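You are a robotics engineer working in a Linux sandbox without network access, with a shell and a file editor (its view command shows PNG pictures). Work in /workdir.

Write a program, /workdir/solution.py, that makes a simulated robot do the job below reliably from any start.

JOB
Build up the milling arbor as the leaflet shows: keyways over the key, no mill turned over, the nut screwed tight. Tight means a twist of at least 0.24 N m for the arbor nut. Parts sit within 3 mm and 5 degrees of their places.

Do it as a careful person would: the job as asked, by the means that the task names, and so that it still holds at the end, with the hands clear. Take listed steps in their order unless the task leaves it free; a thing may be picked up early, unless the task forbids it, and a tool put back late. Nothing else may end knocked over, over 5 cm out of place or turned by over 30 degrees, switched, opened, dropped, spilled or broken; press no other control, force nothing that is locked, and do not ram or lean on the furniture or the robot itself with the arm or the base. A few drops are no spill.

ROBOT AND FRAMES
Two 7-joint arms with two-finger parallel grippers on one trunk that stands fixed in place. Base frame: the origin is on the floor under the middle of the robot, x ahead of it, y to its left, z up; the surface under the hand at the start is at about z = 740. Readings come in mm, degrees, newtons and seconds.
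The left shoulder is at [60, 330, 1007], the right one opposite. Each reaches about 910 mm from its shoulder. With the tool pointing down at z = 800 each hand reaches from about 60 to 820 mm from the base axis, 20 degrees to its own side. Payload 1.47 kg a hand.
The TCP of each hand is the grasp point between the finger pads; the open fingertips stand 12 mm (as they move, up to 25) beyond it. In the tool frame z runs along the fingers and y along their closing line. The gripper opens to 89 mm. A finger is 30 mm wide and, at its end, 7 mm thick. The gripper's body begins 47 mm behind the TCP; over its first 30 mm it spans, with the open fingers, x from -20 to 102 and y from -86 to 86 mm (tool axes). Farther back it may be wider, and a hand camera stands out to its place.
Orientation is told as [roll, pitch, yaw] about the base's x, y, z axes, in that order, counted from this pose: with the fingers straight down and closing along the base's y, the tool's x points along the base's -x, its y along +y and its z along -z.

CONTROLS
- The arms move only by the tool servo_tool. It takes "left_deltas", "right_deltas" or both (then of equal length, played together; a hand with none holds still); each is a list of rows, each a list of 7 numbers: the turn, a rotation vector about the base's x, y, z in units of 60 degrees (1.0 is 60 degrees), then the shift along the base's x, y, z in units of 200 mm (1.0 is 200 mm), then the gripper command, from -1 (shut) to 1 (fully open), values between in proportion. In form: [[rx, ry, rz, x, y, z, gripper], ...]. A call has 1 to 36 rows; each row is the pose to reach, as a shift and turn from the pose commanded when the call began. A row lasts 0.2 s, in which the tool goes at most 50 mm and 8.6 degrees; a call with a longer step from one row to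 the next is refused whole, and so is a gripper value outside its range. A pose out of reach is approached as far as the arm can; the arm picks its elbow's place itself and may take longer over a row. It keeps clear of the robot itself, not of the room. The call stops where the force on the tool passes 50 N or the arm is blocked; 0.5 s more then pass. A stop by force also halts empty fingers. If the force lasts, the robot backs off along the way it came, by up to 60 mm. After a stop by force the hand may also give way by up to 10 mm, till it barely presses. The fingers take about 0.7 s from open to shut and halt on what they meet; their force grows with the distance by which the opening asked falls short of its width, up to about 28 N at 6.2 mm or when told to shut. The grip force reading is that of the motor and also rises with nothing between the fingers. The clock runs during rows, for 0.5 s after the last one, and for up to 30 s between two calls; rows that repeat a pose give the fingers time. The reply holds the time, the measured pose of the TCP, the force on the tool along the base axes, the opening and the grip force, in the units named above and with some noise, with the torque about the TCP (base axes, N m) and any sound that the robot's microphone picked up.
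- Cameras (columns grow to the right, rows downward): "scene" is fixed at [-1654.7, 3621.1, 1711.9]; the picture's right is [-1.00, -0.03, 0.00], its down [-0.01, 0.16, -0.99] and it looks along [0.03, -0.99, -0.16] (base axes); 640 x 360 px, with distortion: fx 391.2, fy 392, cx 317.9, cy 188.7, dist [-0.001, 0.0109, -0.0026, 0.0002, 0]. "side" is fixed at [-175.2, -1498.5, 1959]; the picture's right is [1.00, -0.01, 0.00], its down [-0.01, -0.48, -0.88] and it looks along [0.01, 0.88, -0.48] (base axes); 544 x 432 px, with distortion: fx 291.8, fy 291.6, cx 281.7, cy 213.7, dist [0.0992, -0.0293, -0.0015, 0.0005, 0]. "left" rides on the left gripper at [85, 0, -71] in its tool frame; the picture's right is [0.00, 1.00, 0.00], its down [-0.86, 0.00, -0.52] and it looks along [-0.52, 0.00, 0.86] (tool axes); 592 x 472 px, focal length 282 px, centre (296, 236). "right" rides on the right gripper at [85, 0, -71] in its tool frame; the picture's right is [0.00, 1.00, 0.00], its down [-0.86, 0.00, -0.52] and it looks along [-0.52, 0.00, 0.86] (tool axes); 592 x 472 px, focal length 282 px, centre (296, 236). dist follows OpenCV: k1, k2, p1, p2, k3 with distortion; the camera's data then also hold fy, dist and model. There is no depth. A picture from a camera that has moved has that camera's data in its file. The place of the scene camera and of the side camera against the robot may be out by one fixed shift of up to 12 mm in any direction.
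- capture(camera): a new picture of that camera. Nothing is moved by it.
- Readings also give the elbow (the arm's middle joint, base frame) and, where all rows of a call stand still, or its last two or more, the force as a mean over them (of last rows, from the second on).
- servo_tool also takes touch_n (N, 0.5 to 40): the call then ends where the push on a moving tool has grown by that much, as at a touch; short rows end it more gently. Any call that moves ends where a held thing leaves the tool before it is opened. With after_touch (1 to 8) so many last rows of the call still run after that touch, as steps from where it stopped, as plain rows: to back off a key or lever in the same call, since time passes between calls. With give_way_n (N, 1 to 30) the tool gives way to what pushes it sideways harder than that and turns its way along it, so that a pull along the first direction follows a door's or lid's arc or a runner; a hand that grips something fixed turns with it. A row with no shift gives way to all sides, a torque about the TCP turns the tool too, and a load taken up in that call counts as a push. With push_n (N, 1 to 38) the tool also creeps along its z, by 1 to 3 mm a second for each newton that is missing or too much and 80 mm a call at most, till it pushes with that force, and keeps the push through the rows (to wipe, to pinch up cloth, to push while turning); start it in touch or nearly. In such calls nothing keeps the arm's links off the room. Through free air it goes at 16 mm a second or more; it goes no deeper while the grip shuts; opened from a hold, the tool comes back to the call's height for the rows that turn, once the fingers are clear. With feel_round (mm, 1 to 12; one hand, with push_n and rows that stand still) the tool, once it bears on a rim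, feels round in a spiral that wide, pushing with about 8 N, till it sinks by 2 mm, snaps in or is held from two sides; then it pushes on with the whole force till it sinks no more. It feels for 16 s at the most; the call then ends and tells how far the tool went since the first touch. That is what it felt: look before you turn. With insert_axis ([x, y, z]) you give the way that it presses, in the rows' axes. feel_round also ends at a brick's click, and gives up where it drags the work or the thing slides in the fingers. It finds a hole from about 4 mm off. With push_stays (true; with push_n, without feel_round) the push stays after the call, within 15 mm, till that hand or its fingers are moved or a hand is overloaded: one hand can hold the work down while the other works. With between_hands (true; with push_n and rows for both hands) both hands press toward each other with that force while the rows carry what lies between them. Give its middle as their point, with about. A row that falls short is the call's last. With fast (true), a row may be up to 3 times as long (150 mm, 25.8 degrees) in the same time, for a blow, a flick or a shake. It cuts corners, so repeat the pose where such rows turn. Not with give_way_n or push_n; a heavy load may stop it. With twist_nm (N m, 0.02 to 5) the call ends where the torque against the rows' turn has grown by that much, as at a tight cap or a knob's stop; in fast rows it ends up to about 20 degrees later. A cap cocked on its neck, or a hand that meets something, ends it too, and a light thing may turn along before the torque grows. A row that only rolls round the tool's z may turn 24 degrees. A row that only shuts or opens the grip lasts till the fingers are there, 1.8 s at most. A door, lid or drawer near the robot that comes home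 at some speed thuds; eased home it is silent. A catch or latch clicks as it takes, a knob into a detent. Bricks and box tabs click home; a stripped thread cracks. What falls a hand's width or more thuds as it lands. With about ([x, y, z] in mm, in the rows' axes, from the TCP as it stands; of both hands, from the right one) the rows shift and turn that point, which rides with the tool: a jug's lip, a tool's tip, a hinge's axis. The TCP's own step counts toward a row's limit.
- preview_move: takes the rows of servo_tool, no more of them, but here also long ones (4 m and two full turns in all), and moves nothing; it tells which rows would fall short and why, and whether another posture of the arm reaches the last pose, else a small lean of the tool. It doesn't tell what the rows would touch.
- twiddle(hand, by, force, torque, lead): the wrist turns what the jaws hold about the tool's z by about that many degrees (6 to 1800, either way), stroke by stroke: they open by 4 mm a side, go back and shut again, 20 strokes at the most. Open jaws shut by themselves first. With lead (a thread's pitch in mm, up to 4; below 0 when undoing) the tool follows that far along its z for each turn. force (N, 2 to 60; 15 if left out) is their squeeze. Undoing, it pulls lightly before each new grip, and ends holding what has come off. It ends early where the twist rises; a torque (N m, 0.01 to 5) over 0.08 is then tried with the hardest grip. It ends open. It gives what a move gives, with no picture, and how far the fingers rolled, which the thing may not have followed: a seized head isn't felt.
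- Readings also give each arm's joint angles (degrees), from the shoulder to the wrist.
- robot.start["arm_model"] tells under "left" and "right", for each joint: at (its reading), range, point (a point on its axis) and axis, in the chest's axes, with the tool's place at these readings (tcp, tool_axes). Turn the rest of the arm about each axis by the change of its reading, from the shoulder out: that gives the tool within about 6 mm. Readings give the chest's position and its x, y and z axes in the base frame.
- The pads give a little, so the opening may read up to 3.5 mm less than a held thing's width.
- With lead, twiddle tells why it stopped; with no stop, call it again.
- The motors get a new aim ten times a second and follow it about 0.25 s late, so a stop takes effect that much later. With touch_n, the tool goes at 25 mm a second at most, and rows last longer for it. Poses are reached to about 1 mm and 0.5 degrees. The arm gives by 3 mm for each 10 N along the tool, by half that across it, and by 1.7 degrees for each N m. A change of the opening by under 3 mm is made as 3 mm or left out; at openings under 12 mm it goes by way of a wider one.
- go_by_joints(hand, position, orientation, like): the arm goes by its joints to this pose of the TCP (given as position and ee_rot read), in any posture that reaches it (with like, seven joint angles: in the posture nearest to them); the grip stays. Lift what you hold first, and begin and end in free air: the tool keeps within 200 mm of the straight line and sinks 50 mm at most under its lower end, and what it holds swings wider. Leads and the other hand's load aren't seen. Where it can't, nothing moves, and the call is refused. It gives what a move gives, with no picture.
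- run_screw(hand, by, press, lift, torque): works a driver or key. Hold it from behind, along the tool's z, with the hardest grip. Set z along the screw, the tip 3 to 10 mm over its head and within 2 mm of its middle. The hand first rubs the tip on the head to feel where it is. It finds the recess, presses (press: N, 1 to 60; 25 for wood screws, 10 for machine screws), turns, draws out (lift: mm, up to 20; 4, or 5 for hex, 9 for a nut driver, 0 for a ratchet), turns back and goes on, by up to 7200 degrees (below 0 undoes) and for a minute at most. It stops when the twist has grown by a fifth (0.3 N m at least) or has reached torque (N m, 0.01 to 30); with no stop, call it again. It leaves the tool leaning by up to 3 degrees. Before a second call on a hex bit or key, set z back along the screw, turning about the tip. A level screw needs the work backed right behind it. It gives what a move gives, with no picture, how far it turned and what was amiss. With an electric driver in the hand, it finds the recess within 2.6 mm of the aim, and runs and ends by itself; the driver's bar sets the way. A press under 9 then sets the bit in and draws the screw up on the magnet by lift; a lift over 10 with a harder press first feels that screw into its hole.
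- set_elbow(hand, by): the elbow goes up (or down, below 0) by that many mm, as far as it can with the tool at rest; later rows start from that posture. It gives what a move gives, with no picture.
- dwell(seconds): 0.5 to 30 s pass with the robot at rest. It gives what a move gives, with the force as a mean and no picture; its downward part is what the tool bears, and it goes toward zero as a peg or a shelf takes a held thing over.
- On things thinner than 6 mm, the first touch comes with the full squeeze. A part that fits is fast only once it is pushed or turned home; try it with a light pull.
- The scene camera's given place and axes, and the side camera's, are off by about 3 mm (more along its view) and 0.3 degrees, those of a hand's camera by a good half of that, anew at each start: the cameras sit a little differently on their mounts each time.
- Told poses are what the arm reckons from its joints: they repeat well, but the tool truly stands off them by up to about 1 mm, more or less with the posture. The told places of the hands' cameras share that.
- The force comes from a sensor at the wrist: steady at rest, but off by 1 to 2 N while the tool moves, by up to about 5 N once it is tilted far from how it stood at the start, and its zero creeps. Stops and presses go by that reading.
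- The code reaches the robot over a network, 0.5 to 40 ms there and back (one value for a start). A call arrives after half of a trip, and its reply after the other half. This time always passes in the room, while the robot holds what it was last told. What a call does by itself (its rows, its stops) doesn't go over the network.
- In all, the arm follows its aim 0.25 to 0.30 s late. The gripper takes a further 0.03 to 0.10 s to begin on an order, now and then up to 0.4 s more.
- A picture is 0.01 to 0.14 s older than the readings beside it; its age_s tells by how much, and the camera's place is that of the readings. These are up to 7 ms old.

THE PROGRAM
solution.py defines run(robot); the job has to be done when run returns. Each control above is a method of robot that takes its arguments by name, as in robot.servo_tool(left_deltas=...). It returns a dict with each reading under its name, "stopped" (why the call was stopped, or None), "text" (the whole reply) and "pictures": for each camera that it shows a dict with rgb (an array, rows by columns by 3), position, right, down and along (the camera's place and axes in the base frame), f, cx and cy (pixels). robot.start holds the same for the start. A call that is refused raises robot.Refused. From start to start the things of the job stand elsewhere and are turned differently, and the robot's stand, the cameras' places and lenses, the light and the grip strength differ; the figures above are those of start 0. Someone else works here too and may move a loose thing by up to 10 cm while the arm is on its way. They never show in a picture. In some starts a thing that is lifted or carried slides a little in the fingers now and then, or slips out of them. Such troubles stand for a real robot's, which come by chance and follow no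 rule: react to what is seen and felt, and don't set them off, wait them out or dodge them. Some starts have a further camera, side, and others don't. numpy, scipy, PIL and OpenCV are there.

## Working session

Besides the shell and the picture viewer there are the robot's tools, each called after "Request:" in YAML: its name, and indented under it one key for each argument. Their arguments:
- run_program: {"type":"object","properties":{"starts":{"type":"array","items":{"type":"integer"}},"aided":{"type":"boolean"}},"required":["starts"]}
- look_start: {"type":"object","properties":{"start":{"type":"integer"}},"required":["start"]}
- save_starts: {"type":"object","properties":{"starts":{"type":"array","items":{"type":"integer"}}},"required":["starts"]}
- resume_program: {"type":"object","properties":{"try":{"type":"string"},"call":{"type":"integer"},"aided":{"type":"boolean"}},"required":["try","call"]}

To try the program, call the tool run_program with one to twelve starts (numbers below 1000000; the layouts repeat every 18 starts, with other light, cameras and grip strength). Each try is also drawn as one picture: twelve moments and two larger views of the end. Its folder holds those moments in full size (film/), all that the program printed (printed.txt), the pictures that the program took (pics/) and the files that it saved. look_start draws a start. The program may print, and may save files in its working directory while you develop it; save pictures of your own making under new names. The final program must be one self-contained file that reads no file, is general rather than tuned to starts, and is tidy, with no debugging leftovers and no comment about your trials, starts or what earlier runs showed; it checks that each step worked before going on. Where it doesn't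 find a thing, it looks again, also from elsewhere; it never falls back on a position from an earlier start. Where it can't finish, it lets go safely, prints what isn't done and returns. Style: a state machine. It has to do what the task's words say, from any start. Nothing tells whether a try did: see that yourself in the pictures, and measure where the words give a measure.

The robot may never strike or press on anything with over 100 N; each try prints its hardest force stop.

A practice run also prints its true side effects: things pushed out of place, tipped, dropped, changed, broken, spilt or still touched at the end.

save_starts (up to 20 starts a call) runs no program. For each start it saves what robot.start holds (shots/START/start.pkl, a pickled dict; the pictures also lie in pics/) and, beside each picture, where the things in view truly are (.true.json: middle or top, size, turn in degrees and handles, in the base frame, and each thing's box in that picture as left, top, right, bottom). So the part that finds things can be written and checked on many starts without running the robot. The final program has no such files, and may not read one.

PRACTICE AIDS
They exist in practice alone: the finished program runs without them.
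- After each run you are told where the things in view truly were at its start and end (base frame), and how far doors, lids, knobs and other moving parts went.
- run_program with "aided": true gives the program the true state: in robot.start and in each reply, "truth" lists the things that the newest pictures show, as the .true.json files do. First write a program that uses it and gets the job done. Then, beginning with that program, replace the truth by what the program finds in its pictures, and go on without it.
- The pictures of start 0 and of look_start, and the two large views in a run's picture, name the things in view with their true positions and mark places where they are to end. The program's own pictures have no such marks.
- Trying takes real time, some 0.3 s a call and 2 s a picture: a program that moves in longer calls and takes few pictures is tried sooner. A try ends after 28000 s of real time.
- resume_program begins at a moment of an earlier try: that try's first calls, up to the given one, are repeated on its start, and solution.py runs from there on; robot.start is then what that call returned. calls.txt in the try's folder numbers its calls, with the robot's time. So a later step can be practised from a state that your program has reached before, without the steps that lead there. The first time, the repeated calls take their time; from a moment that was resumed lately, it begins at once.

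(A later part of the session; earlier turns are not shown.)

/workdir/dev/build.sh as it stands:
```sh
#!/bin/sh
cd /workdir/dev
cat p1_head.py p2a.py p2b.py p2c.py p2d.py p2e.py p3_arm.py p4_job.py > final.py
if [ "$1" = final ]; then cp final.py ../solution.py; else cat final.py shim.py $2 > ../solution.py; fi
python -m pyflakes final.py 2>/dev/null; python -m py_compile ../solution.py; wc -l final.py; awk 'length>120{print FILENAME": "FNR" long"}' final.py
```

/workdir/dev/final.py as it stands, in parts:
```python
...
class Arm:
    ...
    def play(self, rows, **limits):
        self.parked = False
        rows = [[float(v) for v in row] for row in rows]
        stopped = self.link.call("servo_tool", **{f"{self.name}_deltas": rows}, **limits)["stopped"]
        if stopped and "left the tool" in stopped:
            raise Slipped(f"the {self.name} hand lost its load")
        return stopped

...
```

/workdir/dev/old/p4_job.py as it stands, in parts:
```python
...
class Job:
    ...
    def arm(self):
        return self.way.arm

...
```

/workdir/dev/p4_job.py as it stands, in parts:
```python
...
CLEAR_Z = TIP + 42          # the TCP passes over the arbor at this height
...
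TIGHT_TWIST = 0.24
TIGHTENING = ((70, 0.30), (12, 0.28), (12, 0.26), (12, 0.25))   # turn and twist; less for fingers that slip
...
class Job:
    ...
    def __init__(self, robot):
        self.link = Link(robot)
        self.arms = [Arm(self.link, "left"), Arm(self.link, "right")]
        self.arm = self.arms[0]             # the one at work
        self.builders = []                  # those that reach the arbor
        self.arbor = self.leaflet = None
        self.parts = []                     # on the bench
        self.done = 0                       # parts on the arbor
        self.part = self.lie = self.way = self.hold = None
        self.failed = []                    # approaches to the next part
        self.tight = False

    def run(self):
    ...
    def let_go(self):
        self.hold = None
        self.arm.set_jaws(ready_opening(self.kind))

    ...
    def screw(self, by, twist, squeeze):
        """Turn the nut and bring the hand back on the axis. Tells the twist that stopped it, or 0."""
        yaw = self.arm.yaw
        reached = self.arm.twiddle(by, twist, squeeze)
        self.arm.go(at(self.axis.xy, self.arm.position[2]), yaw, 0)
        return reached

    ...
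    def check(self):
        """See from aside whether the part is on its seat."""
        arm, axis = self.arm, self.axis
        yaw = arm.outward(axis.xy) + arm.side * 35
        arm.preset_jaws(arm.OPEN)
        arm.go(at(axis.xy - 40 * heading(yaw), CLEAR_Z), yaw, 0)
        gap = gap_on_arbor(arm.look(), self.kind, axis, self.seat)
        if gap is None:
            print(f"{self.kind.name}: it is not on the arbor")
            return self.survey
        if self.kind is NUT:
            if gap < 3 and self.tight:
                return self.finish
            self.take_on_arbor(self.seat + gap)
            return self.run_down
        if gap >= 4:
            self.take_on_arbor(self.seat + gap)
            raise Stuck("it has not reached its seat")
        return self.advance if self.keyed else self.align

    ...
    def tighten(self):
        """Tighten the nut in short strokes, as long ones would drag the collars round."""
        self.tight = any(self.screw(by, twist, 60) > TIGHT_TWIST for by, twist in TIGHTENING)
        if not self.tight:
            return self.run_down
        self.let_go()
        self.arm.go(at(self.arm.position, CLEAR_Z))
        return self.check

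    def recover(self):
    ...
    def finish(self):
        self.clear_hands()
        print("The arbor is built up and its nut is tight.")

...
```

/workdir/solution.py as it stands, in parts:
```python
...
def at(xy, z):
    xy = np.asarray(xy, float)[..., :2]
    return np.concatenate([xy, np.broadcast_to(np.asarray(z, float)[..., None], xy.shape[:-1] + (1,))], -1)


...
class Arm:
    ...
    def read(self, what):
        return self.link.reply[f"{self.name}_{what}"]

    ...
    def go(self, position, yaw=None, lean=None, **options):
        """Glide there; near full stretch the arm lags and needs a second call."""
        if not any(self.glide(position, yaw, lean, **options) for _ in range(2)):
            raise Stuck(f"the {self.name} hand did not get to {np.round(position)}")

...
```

Request:
run_program:
  starts: [1012,1013,1014,1015,1016,1017,1018,1019,1020,1021,1022,1023]
  aided: false

```text
start 1012: the program ran to its end; ended at 1069 s after 529 calls; force stops 0; side effects: none; picture: runs/036_start1012/film.png
truly, at the start (base frame, mm): long collar middle [739.0, -255.0, 748.0], turned 141.0 degrees; side mill middle [507.0, -374.0, 745.0], turned -138.0 degrees; short collar middle [634.0, -97.0, 744.0], turned 133.0 degrees; slab mill middle [676.0, -277.0, 750.0], turned 165.0 degrees; short collar middle [745.0, -158.0, 744.0], turned -116.0 degrees; side mill middle [577.0, -543.0, 745.0], turned -42.0 degrees; long collar middle [620.0, 165.0, 748.0], turned 99.0 degrees; angle mill middle [758.0, -469.0, 745.0], turned 168.0 degrees; short collar middle [511.0, 113.0, 744.0], turned 174.0 degrees; running bush middle [689.0, -347.0, 751.0], turned 55.0 degrees; long collar middle [455.0, 77.0, 748.0], turned -24.0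 degrees; arbor nut middle [662.0, 44.0, 747.0], turned 27.0 degrees
truly, at the end (base frame, mm): side mill middle [590.0, -250.0, 807.0], turned -91.0 degrees; slab mill middle [590.0, -250.0, 831.0], turned -90.0 degrees; side mill middle [590.0, -250.0, 855.0], turned -91.0 degrees; angle mill middle [590.0, -250.0, 881.0], turned -91.0 degrees; running bush middle [590.0, -250.0, 907.0], turned -90.0 degrees; arbor nut middle [590.0, -250.0, 941.0], turned 143.0 degrees
short collar: the right hand lost its load
short collar: it is not where it was seen
running bush: the right hand lost its load
long collar: the right hand lost its load
long collar: the right hand lost its load
arbor nut: the right hand lost its load
The arbor is built up and its nut is tight.

start 1013: the program ran to its end; ended at 943 s after 425 calls; force stops 0; side effects: none; picture: runs/036_start1013/film.png
truly, at the start (base frame, mm): long collar middle [494.0, 417.0, 748.0], turned 16.0 degrees; side mill middle [519.0, 14.0, 745.0], turned 9.0 degrees; short collar middle [520.0, 135.0, 744.0], turned 82.0 degrees; slab mill middle [494.0, -213.0, 750.0], turned 81.0 degrees; short collar middle [757.0, 94.0, 744.0], turned -113.0 degrees; side mill middle [734.0, -82.0, 745.0], turned -151.0 degrees; long collar middle [703.0, 237.0, 748.0], turned -35.0 degrees; angle mill middle [489.0, -102.0, 745.0], turned -136.0 degrees; short collar middle [731.0, 163.0, 744.0], turned -49.0 degrees; running bush middle [656.0, -202.0, 751.0], turned 102.0 degrees; long collar middle [509.0, 206.0, 748.0], turned -29.0 degrees; arbor nut middle [707.0, 308.0, 747.0], turned -2.0 degrees
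truly, at the end (base frame, mm): long collar middle [640.0, 0.0, 926.0], turned -90.0 degrees; side mill middle [640.0, 0.0, 807.0], turned -92.0 degrees; slab mill middle [640.0, 0.0, 831.0], turned -91.0 degrees; side mill middle [640.0, 0.0, 855.0], turned -89.0 degrees; angle mill middle [640.0, 0.0, 881.0], turned -91.0 degrees; running bush middle [640.0, 0.0, 907.0], turned -88.0 degrees; arbor nut middle [640.0, 0.0, 941.0], turned 83.0 degrees
short collar: it has shifted in the fingers
long collar: it is not where it was seen
The arbor is built up and its nut is tight.

start 1014: the program ran to its end; ended at 915 s after 399 calls; force stops 0; side effects: none; picture: runs/036_start1014/film.png
truly, at the start (base frame, mm): long collar middle [687.0, 107.0, 748.0], turned 86.0 degrees; side mill middle [680.0, -123.0, 745.0], turned 87.0 degrees; short collar middle [701.0, 258.0, 744.0], turned -55.0 degrees; slab mill middle [570.0, -132.0, 750.0], turned 100.0 degrees; short collar middle [657.0, 315.0, 744.0], turned -100.0 degrees; side mill middle [604.0, -1.0, 745.0], turned -5.0 degrees; long collar middle [594.0, 425.0, 748.0], turned 89.0 degrees; angle mill middle [566.0, 254.0, 745.0], turned 115.0 degrees; short collar middle [492.0, 492.0, 744.0], turned -123.0 degrees; running bush middle [379.0, -94.0, 751.0], turned 133.0 degrees; long collar middle [429.0, 275.0, 748.0], turned 139.0 degrees; arbor nut middle [437.0, 547.0, 747.0], turned 155.0 degrees
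truly, at the end (base frame, mm): long collar middle [590.0, 150.0, 926.0], turned -88.0 degrees; side mill middle [590.0, 150.0, 855.0], turned -90.0 degrees; short collar middle [590.0, 150.0, 891.0], turned -89.0 degrees; slab mill middle [590.0, 150.0, 831.0], turned -91.0 degrees; short collar middle [590.0, 150.0, 816.0], turned -91.0 degrees; side mill middle [590.0, 150.0, 807.0], turned -89.0 degrees; long collar middle [590.0, 150.0, 868.0], turned -92.0 degrees; angle mill middle [590.0, 150.0, 881.0], turned -91.0 degrees; short collar middle [590.0, 150.0, 845.0], turned -91.0 degrees; running bush middle [590.0, 150.0, 907.0], turned -88.0 degrees; long collar middle [590.0, 150.0, 794.0], turned -90.0 degrees; arbor nut middle [590.0, 150.0, 941.0], turned -100.0 degrees; cover nut middle [570.0, -530.0, 747.0], turned 90.0 degrees; wear plate middle [560.0, -660.0, 759.0], turned -90.0 degrees; cover nut middle [640.0, -530.0, 747.0], turned 90.0 degrees; plate rest middle [560.0, -660.0, 748.0], turned -90.0 degrees
angle mill: it is not where it was seen
The arbor is built up and its nut is tight.

start 1015: the program ran to its end; ended at 918 s after 399 calls; force stops 0; side effects: none; picture: runs/036_start1015/film.png
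truly, at the start (base frame, mm): long collar middle [719.0, 228.0, 748.0], turned -154.0 degrees; side mill middle [769.0, 55.0, 745.0], turned 87.0 degrees; short collar middle [788.0, 439.0, 744.0], turned -121.0 degrees; slab mill middle [619.0, -218.0, 750.0], turned 153.0 degrees; short collar middle [567.0, 288.0, 744.0], turned 4.0 degrees; side mill middle [603.0, -23.0, 745.0], turned 108.0 degrees; long collar middle [601.0, 341.0, 748.0], turned 169.0 degrees; angle mill middle [500.0, -76.0, 745.0], turned 86.0 degrees; short collar middle [637.0, 259.0, 744.0], turned -1.0 degrees; running bush middle [759.0, -91.0, 751.0], turned 145.0 degrees; long collar middle [695.0, 298.0, 748.0], turned -138.0 degrees; arbor nut middle [679.0, 431.0, 747.0], turned -154.0 degrees
truly, at the end (base frame, mm): side mill middle [640.0, 100.0, 855.0], turned -90.0 degrees; short collar middle [640.0, 100.0, 891.0], turned -89.0 degrees; slab mill middle [640.0, 100.0, 831.0], turned -91.0 degrees; side mill middle [640.0, 100.0, 807.0], turned -89.0 degrees; long collar middle [640.0, 100.0, 926.0], turned -91.0 degrees; angle mill middle [640.0, 100.0, 881.0], turned -91.0 degrees; running bush middle [640.0, 100.0, 907.0], turned -89.0 degrees; arbor nut middle [640.0, 100.0, 941.0], turned -63.0 degrees; cover nut middle [620.0, -580.0, 747.0], turned 90.0 degrees
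The arbor is built up and its nut is tight.

start 1016: the program ran to its end; ended at 858 s after 381 calls; force stops 0; side effects: none; picture: runs/036_start1016/film.png
truly, at the start (base frame, mm): long collar middle [553.0, -49.0, 748.0], turned 132.0 degrees; side mill middle [617.0, -255.0, 745.0], turned 57.0 degrees; short collar middle [605.0, 199.0, 744.0], turned 38.0 degrees; slab mill middle [729.0, 30.0, 750.0], turned -88.0 degrees; short collar middle [520.0, 298.0, 744.0], turned 67.0 degrees; side mill middle [716.0, -91.0, 745.0], turned 101.0 degrees; long collar middle [653.0, -46.0, 748.0], turned -105.0 degrees; angle mill middle [500.0, 109.0, 745.0], turned -35.0 degrees; short collar middle [695.0, 153.0, 744.0], turned -137.0 degrees; running bush middle [564.0, -125.0, 751.0], turned -15.0 degrees; long collar middle [684.0, 240.0, 748.0], turned -116.0 degrees; arbor nut middle [565.0, 384.0, 747.0], turned 64.0 degrees
truly, at the end (base frame, mm): long collar middle [590.0, 50.0, 926.0], turned -89.0 degrees; side mill middle [590.0, 50.0, 855.0], turned -91.0 degrees; slab mill middle [590.0, 50.0, 831.0], turned -90.0 degrees; short collar middle [590.0, 50.0, 891.0], turned -87.0 degrees; side mill middle [590.0, 50.0, 807.0], turned -89.0 degrees; angle mill middle [590.0, 50.0, 881.0], turned -90.0 degrees; running bush middle [590.0, 50.0, 907.0], turned -89.0 degrees; arbor nut middle [590.0, 50.0, 941.0], turned 160.0 degrees; cover nut middle [570.0, -630.0, 747.0], turned 90.0 degrees
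The arbor is built up and its nut is tight.

start 1017: the program ran to its end; ended at 1013 s after 455 calls; force stops 0; side effects: none; picture: runs/036_start1017/film.png
truly, at the start (base frame, mm): long collar middle [605.0, 176.0, 748.0], turned 138.0 degrees; side mill middle [457.0, -97.0, 745.0], turned -141.0 degrees; short collar middle [638.0, 394.0, 744.0], turned -154.0 degrees; slab mill middle [747.0, -144.0, 750.0], turned -96.0 degrees; short collar middle [505.0, 115.0, 744.0], turned 60.0 degrees; side mill middle [436.0, 65.0, 745.0], turned 114.0 degrees; long collar middle [465.0, 385.0, 748.0], turned 163.0 degrees; angle mill middle [610.0, -90.0, 745.0], turned -88.0 degrees; short collar middle [664.0, 217.0, 744.0], turned 57.0 degrees; running bush middle [520.0, -297.0, 751.0], turned 85.0 degrees; long collar middle [676.0, 100.0, 748.0], turned -147.0 degrees; arbor nut middle [594.0, 288.0, 747.0], turned -39.0 degrees
truly, at the end (base frame, mm): long collar middle [590.0, 50.0, 868.0], turned -92.0 degrees; side mill middle [590.0, 50.0, 855.0], turned -90.0 degrees; slab mill middle [590.0, 50.0, 831.0], turned -91.0 degrees; side mill middle [590.0, 50.0, 807.0], turned -89.0 degrees; angle mill middle [590.0, 50.0, 881.0], turned -92.0 degrees; short collar middle [590.0, 50.0, 891.0], turned -87.0 degrees; running bush middle [590.0, 50.0, 907.0], turned -88.0 degrees; long collar middle [590.0, 50.0, 926.0], turned -89.0 degrees; arbor nut middle [590.0, 50.0, 941.0], turned 45.0 degrees; cover nut middle [570.0, -630.0, 747.0], turned 90.0 degrees
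long collar: it does not show plainly in the fingers
long collar: the left hand lost its load
side mill: the left hand lost its load
The arbor is built up and its nut is tight.

start 1018: the program ran to its end; ended at 925 s after 420 calls; force stops 0; side effects: none; picture: runs/036_start1018/film.png
truly, at the start (base frame, mm): long collar middle [546.0, 414.0, 748.0], turned -55.0 degrees; side mill middle [664.0, 183.0, 745.0], turned 18.0 degrees; short collar middle [633.0, 328.0, 744.0], turned 70.0 degrees; slab mill middle [632.0, -271.0, 750.0], turned -13.0 degrees; short collar middle [541.0, 311.0, 744.0], turned -18.0 degrees; side mill middle [570.0, -115.0, 745.0], turned -67.0 degrees; long collar middle [639.0, 483.0, 748.0], turned -126.0 degrees; angle mill middle [653.0, -154.0, 745.0], turned -164.0 degrees; short collar middle [682.0, 110.0, 744.0], turned 119.0 degrees; running bush middle [770.0, -149.0, 751.0], turned 3.0 degrees; long collar middle [446.0, 237.0, 748.0], turned 47.0 degrees; arbor nut middle [554.0, 207.0, 747.0], turned 7.0 degrees
truly, at the end (base frame, mm): side mill middle [590.0, 100.0, 855.0], turned -91.0 degrees; slab mill middle [590.0, 100.0, 831.0], turned -90.0 degrees; side mill middle [590.0, 100.0, 807.0], turned -89.0 degrees; long collar middle [590.0, 100.0, 926.0], turned -90.0 degrees; angle mill middle [590.0, 100.0, 881.0], turned -90.0 degrees; short collar middle [590.0, 100.0, 891.0], turned -89.0 degrees; running bush middle [590.0, 100.0, 907.0], turned -89.0 degrees; arbor nut middle [590.0, 100.0, 941.0], turned 14.0 degrees; cover nut middle [570.0, -580.0, 747.0], turned 90.0 degrees
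slab mill: the left hand lost its load
The arbor is built up and its nut is tight.

start 1019: the program ran to its end; ended at 982 s after 442 calls; force stops 0; side effects: none; picture: runs/036_start1019/film.png
truly, at the start (base frame, mm): long collar middle [686.0, 9.0, 748.0], turned -53.0 degrees; side mill middle [766.0, -61.0, 745.0], turned -63.0 degrees; short collar middle [587.0, 460.0, 744.0], turned 24.0 degrees; slab mill middle [629.0, -174.0, 750.0], turned -69.0 degrees; short collar middle [692.0, 351.0, 744.0], turned 123.0 degrees; side mill middle [559.0, -304.0, 745.0], turned -26.0 degrees; long collar middle [562.0, 151.0, 748.0], turned -125.0 degrees; angle mill middle [613.0, -8.0, 745.0], turned -8.0 degrees; short collar middle [600.0, 297.0, 744.0], turned 107.0 degrees; running bush middle [405.0, -88.0, 751.0], turned 160.0 degrees; long collar middle [628.0, 230.0, 748.0], turned -139.0 degrees; arbor nut middle [597.0, 370.0, 747.0], turned -88.0 degrees
truly, at the end (base frame, mm): side mill middle [640.0, 100.0, 855.0], turned -91.0 degrees; short collar middle [640.0, 100.0, 891.0], turned -88.0 degrees; slab mill middle [640.0, 100.0, 831.0], turned -92.0 degrees; side mill middle [640.0, 100.0, 807.0], turned -92.0 degrees; long collar middle [640.0, 100.0, 926.0], turned -89.0 degrees; angle mill middle [640.0, 100.0, 881.0], turned -91.0 degrees; running bush middle [640.0, 100.0, 907.0], turned -90.0 degrees; arbor nut middle [640.0, 100.0, 941.0], turned 4.0 degrees; cover nut middle [620.0, -580.0, 747.0], turned 90.0 degrees
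long collar: it is not where it was seen
The arbor is built up and its nut is tight.

start 1020: the program ran to its end; ended at 971 s after 437 calls; force stops 0; side effects: none; picture: runs/036_start1020/film.png
truly, at the start (base frame, mm): long collar middle [654.0, 338.0, 748.0], turned -99.0 degrees; side mill middle [555.0, 66.0, 745.0], turned 17.0 degrees; short collar middle [713.0, 228.0, 744.0], turned -14.0 degrees; slab mill middle [709.0, -7.0, 750.0], turned 151.0 degrees; short collar middle [709.0, 311.0, 744.0], turned -177.0 degrees; side mill middle [505.0, -216.0, 745.0], turned 178.0 degrees; long collar middle [499.0, 255.0, 748.0], turned 11.0 degrees; angle mill middle [561.0, -121.0, 745.0], turned -16.0 degrees; short collar middle [478.0, 364.0, 744.0], turned -143.0 degrees; running bush middle [691.0, -243.0, 751.0], turned 69.0 degrees; long collar middle [679.0, 415.0, 748.0], turned -142.0 degrees; arbor nut middle [607.0, 255.0, 747.0], turned -100.0 degrees
truly, at the end (base frame, mm): side mill middle [640.0, 100.0, 855.0], turned -90.0 degrees; slab mill middle [640.0, 100.0, 831.0], turned -90.0 degrees; side mill middle [640.0, 100.0, 807.0], turned -88.0 degrees; angle mill middle [640.0, 100.0, 881.0], turned -90.0 degrees; short collar middle [640.0, 100.0, 891.0], turned -90.0 degrees; running bush middle [640.0, 100.0, 907.0], turned -90.0 degrees; long collar middle [640.0, 100.0, 926.0], turned -89.0 degrees; arbor nut middle [640.0, 100.0, 941.0], turned -12.0 degrees; cover nut middle [620.0, -580.0, 747.0], turned 90.0 degrees
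long collar: it is not where it was seen
angle mill: the left hand lost its load
The arbor is built up and its nut is tight.

start 1021: the program ran to its end; ended at 856 s after 388 calls; force stops 0; side effects: none; picture: runs/036_start1021/film.png
truly, at the start (base frame, mm): long collar middle [417.0, 58.0, 748.0], turned -11.0 degrees; side mill middle [483.0, -52.0, 745.0], turned -145.0 degrees; short collar middle [634.0, 314.0, 744.0], turned 46.0 degrees; slab mill middle [477.0, 172.0, 750.0], turned -156.0 degrees; short collar middle [488.0, 247.0, 744.0], turned 70.0 degrees; side mill middle [686.0, -167.0, 745.0], turned -155.0 degrees; long collar middle [674.0, 122.0, 748.0], turned -10.0 degrees; angle mill middle [620.0, -85.0, 745.0], turned -173.0 degrees; short collar middle [444.0, 508.0, 744.0], turned 93.0 degrees; running bush middle [522.0, 88.0, 751.0], turned -158.0 degrees; long collar middle [591.0, 483.0, 748.0], turned 70.0 degrees; arbor nut middle [565.0, 394.0, 747.0], turned -6.0 degrees
truly, at the end (base frame, mm): side mill middle [590.0, 150.0, 807.0], turned -89.0 degrees; slab mill middle [590.0, 150.0, 831.0], turned -91.0 degrees; side mill middle [590.0, 150.0, 855.0], turned -90.0 degrees; long collar middle [590.0, 150.0, 926.0], turned -90.0 degrees; angle mill middle [590.0, 150.0, 881.0], turned -91.0 degrees; short collar middle [590.0, 150.0, 891.0], turned -91.0 degrees; running bush middle [590.0, 150.0, 907.0], turned -91.0 degrees; arbor nut middle [590.0, 150.0, 941.0], turned 94.0 degrees; cover nut middle [570.0, -530.0, 747.0], turned 90.0 degrees; wear plate middle [560.0, -660.0, 759.0], turned -90.0 degrees; cover nut middle [640.0, -530.0, 747.0], turned 90.0 degrees; plate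 rest middle [560.0, -660.0, 748.0], turned -90.0 degrees
short collar: it is not where it was seen
The arbor is built up and its nut is tight.

start 1022: the program ran to its end; ended at 1085 s after 495 calls; force stops 0; side effects: none; picture: runs/036_start1022/film.png
truly, at the start (base frame, mm): long collar middle [713.0, 281.0, 748.0], turned 139.0 degrees; side mill middle [556.0, -431.0, 745.0], turned -22.0 degrees; short collar middle [730.0, 131.0, 744.0], turned -30.0 degrees; slab mill middle [717.0, -412.0, 750.0], turned -163.0 degrees; short collar middle [671.0, 19.0, 744.0], turned -101.0 degrees; side mill middle [376.0, -250.0, 745.0], turned 108.0 degrees; long collar middle [688.0, -44.0, 748.0], turned 172.0 degrees; angle mill middle [596.0, -221.0, 745.0], turned -99.0 degrees; short collar middle [588.0, 65.0, 744.0], turned 36.0 degrees; running bush middle [500.0, -181.0, 751.0], turned -36.0 degrees; long collar middle [378.0, 244.0, 748.0], turned 39.0 degrees; arbor nut middle [468.0, -31.0, 747.0], turned -152.0 degrees
truly, at the end (base frame, mm): side mill middle [590.0, -50.0, 855.0], turned -92.0 degrees; slab mill middle [590.0, -50.0, 831.0], turned -92.0 degrees; side mill middle [590.0, -50.0, 807.0], turned -93.0 degrees; long collar middle [590.0, -50.0, 926.0], turned -91.0 degrees; angle mill middle [590.0, -50.0, 881.0], turned -93.0 degrees; running bush middle [590.0, -50.0, 907.0], turned -93.0 degrees; arbor nut middle [590.0, -50.0, 941.0], turned -146.0 degrees
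long collar: the left hand lost its load
short collar: the left hand lost its load
arbor nut: it is not where it was seen
The arbor is built up and its nut is tight.

start 1023: the program ran to its end; ended at 882 s after 391 calls; force stops 0; side effects: none; picture: runs/036_start1023/film.png
truly, at the start (base frame, mm): long collar middle [357.0, 216.0, 748.0], turned -130.0 degrees; side mill middle [437.0, 176.0, 745.0], turned 3.0 degrees; short collar middle [465.0, 43.0, 744.0], turned 1.0 degrees; slab mill middle [668.0, 37.0, 750.0], turned 88.0 degrees; short collar middle [585.0, 367.0, 744.0], turned -93.0 degrees; side mill middle [702.0, -45.0, 745.0], turned -28.0 degrees; long collar middle [587.0, 118.0, 748.0], turned -157.0 degrees; angle mill middle [418.0, -86.0, 745.0], turned -29.0 degrees; short collar middle [587.0, -147.0, 744.0], turned 71.0 degrees; running bush middle [639.0, -351.0, 751.0], turned -26.0 degrees; long collar middle [641.0, 148.0, 748.0], turned 103.0 degrees; arbor nut middle [728.0, 64.0, 747.0], turned -49.0 degrees
truly, at the end (base frame, mm): long collar middle [590.0, 0.0, 926.0], turned -89.0 degrees; side mill middle [590.0, 0.0, 807.0], turned -90.0 degrees; slab mill middle [590.0, 0.0, 831.0], turned -89.0 degrees; short collar middle [590.0, 0.0, 891.0], turned -88.0 degrees; side mill middle [590.0, 0.0, 855.0], turned -90.0 degrees; angle mill middle [590.0, 0.0, 881.0], turned -93.0 degrees; running bush middle [590.0, 0.0, 907.0], turned -88.0 degrees; arbor nut middle [590.0, 0.0, 941.0], turned 79.0 degrees
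angle mill: the left hand lost its load
The arbor is built up and its nut is tight.
```

```bash
cd /workdir; for f in runs/02*/log.txt runs/03*/log.txt; do n=$(grep -c "twidd" $f); [ $n -gt 0 ] && { echo -n "$(dirname $f | cut -d/ -f2): "; grep "twidd" $f | grep "'force': 60" | sed -E "s/.*'by': ([0-9]+).*'torque': ([0-9.]+).*\] \[(.*)/[\1 \2 \3/" | cut -c1-230 | sed -E 's/the fingers rolled/roll/; s/stopped: //' | tr '\n' ' '; echo; }; done | cut -c1-520 | tail -24
```

```text
020_start51: [70 0.3 'fingers rolled: 46.0', 'strokes: 2', 'the twist at the wrist rose to the torque asked for'] 
020_start52: [70 0.3 'fingers rolled: 41.0', 'strokes: 2', 'the twist at the wrist rose to the torque asked for'] 
020_start53: [70 0.3 'fingers rolled: 30.0', 'strokes: 2', 'the twist at the wrist rose to the torque asked for'] 
020_start54: [70 0.3 'fingers rolled: 70.0', 'strokes: 2'] [12 0.28 'fingers rolled: 12.0', 'strokes: 1'] [12 0.26 'fingers rolled: 12.0', 'strokes: 1'] [12 0.25 'fingers rolled: 12.0', 'strokes: 1'] 
020_start55: [70 0.3 'fingers rolled: 36.0', 'strokes: 2', 'the twist at the wrist rose to the torque asked for'] 
020_start56: [70 0.3 'fingers rolled: 70.0', 'strokes: 2'] [12 0.28 'fingers rolled: 12.0', 'strokes: 1'] [12 0.26 'fingers rolled: 12.0', 'strokes: 1'] [12 0.25 'fingers rolled: 12.0', 'strokes: 1'] [70 0.3 'fingers rolled: 47.0', 'strokes: 2', 'the twist at the wrist rose to the torque asked for'] 
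020_start59: [70 0.3 'fingers rolled: 37.0', 'strokes: 2', 'the twist at the wrist rose to the torque asked for'] 
020_start60: [70 0.3 'fingers rolled: 47.0', 'strokes: 2', 'the twist at the wrist rose to the torque asked for'] 
020_start61: [70 0.3 'fingers rolled: 46.0', 'strokes: 2', 'the twist at the wrist rose to the torque asked for'] 
020_start62: [70 0.3 'fingers rolled: 56.0', 'strokes: 2', 'the twist at the wrist rose to the torque asked for'] 
031_start74: [70 0.3 'fingers rolled: 47.0', 'strokes: 2', 'the twist at the wrist rose to the torque asked for'] 
031_start75: [70 0.3 'fingers rolled: 40.0', 'strokes: 2', 'the twist at the wrist rose to the torque asked for'] 
031_start77: [70 0.3 'fingers rolled: 47.0', 'strokes: 2', 'the twist at the wrist rose to the torque asked for'] 
034_start78: [70 0.3 'fingers rolled: 70.0', 'strokes: 2'] [12 0.28 'fingers rolled: 0.0', 'strokes: 2', 'the twist at the wrist rose to the torque asked for'] 
034_start79: [70 0.3 'fingers rolled: 70.0', 'strokes: 2'] [12 0.28 'fingers rolled: 0.0', 'strokes: 2', 'the twist at the wrist rose to the torque asked for'] 
034_start80: [70 0.3 'fingers rolled: 37.0', 'strokes: 2', 'the twist at the wrist rose to the torque asked for'] 
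034_start81: [70 0.3 'fingers rolled: 46.0', 'strokes: 2', 'the twist at the wrist rose to the torque asked for'] 
034_start82: [70 0.3 'fingers rolled: 70.0', 'strokes: 2'] [12 0.28 'fingers rolled: 0.0', 'strokes: 2', 'the twist at the wrist rose to the torque asked for'] 
034_start83: [70 0.3 'fingers rolled: 47.0', 'strokes: 2', 'the twist at the wrist rose to the torque asked for'] 
```

```bash
cd /workdir; for d in runs/036_*; do echo -n "$d: "; grep twiddle $d/calls.txt | awk '{printf "%s ", $2}'; echo; done
```

```text
runs/036_start1012: 915.8 969.6 1025.5 1039.0 1056.5 
runs/036_start1013: 777.0 832.0 893.3 913.0 930.6 
runs/036_start1014: 749.5 802.1 866.2 886.0 903.1 
runs/036_start1015: 763.7 820.8 874.9 888.5 905.9 
runs/036_start1016: 704.3 759.6 816.0 829.2 846.1 
runs/036_start1017: 849.9 906.6 969.9 983.4 1001.2 
runs/036_start1018: 769.5 823.6 877.0 895.8 913.5 
runs/036_start1019: 828.1 884.2 940.2 953.5 970.7 
runs/036_start1020: 815.1 870.5 928.4 941.5 958.7 
runs/036_start1021: 698.1 759.9 807.7 827.5 844.5 
runs/036_start1022: 911.0 968.1 1025.1 1038.4 1057.0 1072.8 
runs/036_start1023: 727.8 782.6 839.9 853.4 869.6 
```

```bash
cd /workdir; grep -n "STATE run_down" -A40 runs/020_start54/log.txt | cut -c1-330 | sed -E "s/'q' .*\] \[/ /; s/q \[[^]]*\]//" | head -40; cat runs/020_start54/printed.txt; echo; grep -n "STATE run_down" -A26 runs/020_start56/log.txt | grep twidd | sed -E "s/q \[[^]]*\]//" | cut -c1-300
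```

```text
slab mill: the left hand lost its load
short collar: the left hand lost its load
side mill: the right hand lost its load
Not done: arbor nut
```

```bash
cd /workdir; for s in 020_start54 020_start56 034_start78; do echo == $s; grep -n "twidd\|^STATE" runs/$s/log.txt | tail -24 | sed -E "s/q \[[^]]*\]//; s/'lead': 1.5//" | cut -c1-330; done
```

```text
== 020_start54
609:STATE grasp 10 long collar 
617:STATE carry 10 long collar ('bottom 777.5', array([-0.13, -0.  , 10.  ]), '-274.2')
623:STATE find_tip 10 long collar ('bottom 954.4', array([-0.13, -0.  , 10.  ]), '-274.2')
626:STATE pass_shoulder 10 long collar ('bottom 936.0', array([-0.13,  0.  , 10.  ]), '-274.2')
628:STATE thread 10 long collar ('bottom 922.4', array([-0.13,  0.  , 10.  ]), '-274.2')
632:STATE check 10 long collar 
636:STATE align 10 long collar 
642:STATE advance 10 long collar 
643:STATE choose 11 arbor nut 
645:STATE inspect 11 arbor nut 
651:STATE grasp 11 arbor nut 
659:STATE carry 11 arbor nut ('bottom 777.7', array([-0.66, -0.  , 11.6 ]), '180.0')
665:STATE start_nut 11 arbor nut ('bottom 954.5', array([-0.66, -0.  , 11.6 ]), '180.0')
668:STATE screw 11 arbor nut ('bottom 942.0', array([-0.66, -0.  , 11.6 ]), '180.0')
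669:439 798.5 twidd l {'by': 540, 'force': 15, 'torque': 0.06, } [589.5, 0.1, 965.7] [0.2, -0.3, 147.5] F [0.0, -0.1, 0.1] w 47.6  ['fingers rolled: 540.0', 'strokes: 5']
671:441 851.8 twidd l {'by': 720, 'force': 15, 'torque': 0.06, } [590.6, -0.5, 963.8] [0.9, 0.1, 147.8] F [-0.1, 0.2, 0.1] w 48.0  ['fingers rolled: 720.0', 'strokes: 6']
673:443 895.2 twidd l {'by': 720, 'force': 15, 'torque': 0.06, } [589.9, -0.8, 962.2] [-0.1, -0.5, 85.1] F [0.0, 0.0, 0.0] w 48.0  ['fingers rolled: 362.0', 'strokes: 6', 'stopped: the twist at the wrist rose to the torque asked for']
675:445 905.0 twidd l {'by': 70, 'force': 60, 'torque': 0.3, } [589.9, -0.1, 961.7] [-0.1, 0.0, 78.4] F [0.0, 0.1, 0.1] w 47.6  ['fingers rolled: 70.0', 'strokes: 2']
677:447 912.8 twidd l {'by': 12, 'force': 60, 'torque': 0.28, } [589.7, -0.1, 961.9] [0.2, 0.0, 136.0] F [0.0, 0.0, 0.0] w 48.0  ['fingers rolled: 12.0', 'strokes: 1']
679:449 919.2 twidd l {'by': 12, 'force': 60, 'torque': 0.26, } [589.5, -0.1, 962.3] [-0.3, -0.1, 136.3] F [0.0, 0.1, 0.0] w 48.0  ['fingers rolled: 12.0', 'strokes: 1']
681:451 925.4 twidd l {'by': 12, 'force': 60, 'torque': 0.25, } [589.6, -0.0, 962.3] [0.2, 0.1, 135.9] F [0.0, 0.0, 0.1] w 47.6  ['fingers rolled: 12.0', 'strokes: 1']
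685:STATE check 11 arbor nut 
689:STATE give_up 11 arbor nut 
690:STATE clear_hands 11 arbor nut 
== 020_start56
867:STATE check 10 long collar 
872:STATE align 10 long collar 
878:STATE advance 10 long collar 
879:STATE choose 11 arbor nut 
881:STATE inspect 11 arbor nut 
887:STATE grasp 11 arbor nut 
895:STATE carry 11 arbor nut ('bottom 777.7', array([-0.24, -0.  , 12.6 ]), '179.7')
901:STATE start_nut 11 arbor nut ('bottom 954.5', array([-0.24, -0.  , 12.6 ]), '179.7')
904:STATE screw 11 arbor nut ('bottom 942.2', array([-0.24, -0.  , 12.6 ]), '179.7')
905:612 1071.0 twidd l {'by': 540, 'force': 15, 'torque': 0.06, } [590.7, 1.2, 966.3] [0.7, 0.6, 148.5] F [-0.3, 0.2, -0.4] w 47.6  ['fingers rolled: 540.0', 'strokes: 7']
907:614 1085.6 twidd l {'by': 720, 'force': 15, 'torque': 0.06, } [590.6, 0.7, 966.6] [-0.2, -0.1, 116.0] F [-0.2, 0.2, -1.1] w 47.6  ['fingers rolled: 32.0', 'strokes: 2', 'stopped: the twist at the wrist rose to the torque asked for']
909:616 1094.7 twidd l {'by': 70, 'force': 60, 'torque': 0.3, } [590.5, 0.8, 966.4] [-0.1, 0.0, 78.1] F [-0.5, -0.2, -0.6] w 47.6  ['fingers rolled: 70.0', 'strokes: 2']
911:618 1102.8 twidd l {'by': 12, 'force': 60, 'torque': 0.28, } [590.5, 0.9, 966.4] [0.0, 0.2, 135.8] F [-0.2, -0.2, -0.7] w 48.1  ['fingers rolled: 12.0', 'strokes: 1']
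913:620 1109.3 twidd l {'by': 12, 'force': 60, 'torque': 0.26, } [590.5, 1.3, 966.5] [0.2, -0.2, 135.9] F [-0.3, -0.6, -0.6] w 47.6  ['fingers rolled: 12.0', 'strokes: 1']
915:622 1115.8 twidd l {'by': 12, 'force': 60, 'torque': 0.25, } [590.6, 1.1, 966.5] [0.1, 0.1, 136.1] F [-0.2, -0.4, -0.1] w 47.6  ['fingers rolled: 12.0', 'strokes: 1']
919:STATE check 11 arbor nut 
926:STATE screw 11 arbor nut ('bottom 939.8', array([ 0.  ,  0.  , 13.05]), '34.4')
927:631 1176.6 twidd l {'by': 540, 'force': 15, 'torque': 0.06, } [590.3, 1.3, 964.2] [0.1, -0.2, 148.0] F [0.0, -0.6, -0.4] w 48.1  ['fingers rolled: 540.0', 'strokes: 5']
929:633 1240.0 twidd l {'by': 720, 'force': 15, 'torque': 0.06, } [590.6, 1.5, 961.3] [0.8, 0.5, 148.8] F [-0.6, -0.4, -0.5] w 48.1  ['fingers rolled: 720.0', 'strokes: 8']
931:635 1256.3 twidd l {'by': 720, 'force': 15, 'torque': 0.06, } [590.8, 0.7, 960.8] [-0.3, 0.0, 154.1] F [-0.4, -0.4, -0.9] w 48.1  ['fingers rolled: 41.0', 'strokes: 2', 'stopped: the twist at the wrist rose to the torque asked for']
933:637 1272.8 twidd l {'by': 70, 'force': 60, 'torque': 0.3, } [591.0, 0.6, 961.3] [-0.1, 0.1, 145.2] F [-0.3, -0.3, -0.7] w 48.1  ['fingers rolled: 47.0', 'strokes: 2', 'stopped: the twist at the wrist rose to the torque asked for']
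937:STATE check 11 arbor nut 
941:STATE finish 11 arbor nut 
942:STATE clear_hands 11 arbor nut 
== 034_start78
605:STATE grasp 10 long collar 
613:STATE carry 10 long collar ('bottom 777.7', array([-0.61, -0.  , 10.3 ]), '275.1')
619:STATE find_tip 10 long collar ('bottom 954.5', array([-0.61, -0.  , 10.3 ]), '275.1')
622:STATE pass_shoulder 10 long collar ('bottom 935.5', array([-0.61,  0.  , 10.3 ]), '275.1')
624:STATE thread 10 long collar ('bottom 923.6', array([-0.61,  0.  , 10.3 ]), '275.1')
628:STATE check 10 long collar 
633:STATE align 10 long collar 
639:STATE advance 10 long collar 
640:STATE choose 11 arbor nut 
642:STATE inspect 11 arbor nut 
650:STATE grasp 11 arbor nut 
658:STATE carry 11 arbor nut ('bottom 778.2', array([ 0. , -0. , 11.9]), '179.7')
664:STATE start_nut 11 arbor nut ('bottom 954.7', array([ 0. , -0. , 11.9]), '179.7')
667:STATE run_down 11 arbor nut ('bottom 942.1', array([ 0. , -0. , 11.9]), '179.7')
668:425 832.5 twidd l {'by': 540, 'force': 15, 'torque': 0.06, } [590.0, 149.7, 965.9] [0.3, 0.4, -18.9] F [-0.2, -0.3, -0.8] w 48.1  ['fingers rolled: 540.0', 'strokes: 4']
671:428 885.4 twidd l {'by': 720, 'force': 15, 'torque': 0.06, } [589.6, 149.9, 962.5] [-0.2, -0.4, -13.9] F [0.0, -0.3, -0.7] w 47.7  ['fingers rolled: 720.0', 'strokes: 5']
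674:431 943.7 twidd l {'by': 720, 'force': 15, 'torque': 0.06, } [589.8, 149.5, 959.8] [0.5, 0.5, -13.7] F [-0.1, -0.7, -0.4] w 47.7  ['fingers rolled: 720.0', 'strokes: 6']
677:434 963.0 twidd l {'by': 720, 'force': 15, 'torque': 0.06, } [589.8, 149.5, 959.7] [-0.3, -0.1, 146.4] F [0.0, -0.8, -0.2] w 47.7  ['fingers rolled: 1.0', 'strokes: 2', 'stopped: the twist at the wrist rose to the torque asked for']
679:STATE tighten 11 arbor nut 
680:436 982.1 twidd l {'by': 70, 'force': 60, 'torque': 0.3, } [589.7, 149.8, 959.0] [0.1, -0.1, 119.4] F [-0.3, -0.4, -0.4] w 47.7  ['fingers rolled: 70.0', 'strokes: 2']
682:438 997.6 twidd l {'by': 12, 'force': 60, 'torque': 0.28, } [590.4, 149.6, 959.1] [-0.1, -0.2, 160.1] F [-0.1, -0.7, -0.6] w 47.7  ['fingers rolled: 0.0', 'strokes: 2', 'stopped: the twist at the wrist rose to the torque asked for']
686:STATE check 11 arbor nut 
690:STATE finish 11 arbor nut 
691:STATE clear_hands 11 arbor nut 
```

```bash
cd /workdir; python3 - <<'E'
p='dev/p4_job.py'
s=open(p).read()
def sub(a,b):
    global s
    assert s.count(a)==1,(a,s.count(a))
    s=s.replace(a,b)
sub("        self.tight = False\n","        self.twist = 0.0                    # at which the nut's tightening stopped\n")
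sub("if gap < 3 and self.tight:","if gap < 3 and self.twist > TIGHT_TWIST:")
sub("""        self.tight = any(self.screw(by, twist, 60) > TIGHT_TWIST for by, twist in TIGHTENING)
        if not self.tight:
            return self.run_down
        self.let_go()
        self.arm.go(at(self.arm.position, CLEAR_Z))
        return self.check
""","""        for by, twist in TIGHTENING:
            self.twist = self.screw(by, twist, 60)
            if self.twist > TIGHT_TWIST:
                self.let_go()
                self.arm.go(at(self.arm.position, CLEAR_Z))
                return self.check
        return self.run_down
""")
sub("""print("The arbor is built up and its nut is tight.")""","""print(f"The arbor is built up and its nut is tightened with {self.twist:.2f} N m.")""")
open(p,'w').write(s)
E
dev/build.sh final; grep -n "self.tight\b\|self.twist" solution.py; md5sum solution.py
```

```text
1517 final.py
953:        self.twist = 0.0                    # at which the nut's tightening stopped
1417:            if gap < 3 and self.twist > TIGHT_TWIST:
1476:            self.twist = self.screw(by, twist, 60)
1477:            if self.twist > TIGHT_TWIST:
1498:        print(f"The arbor is built up and its nut is tightened with {self.twist:.2f} N m.")
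5995ab2ea923de68d3b3474a809fa3e2  solution.py
```

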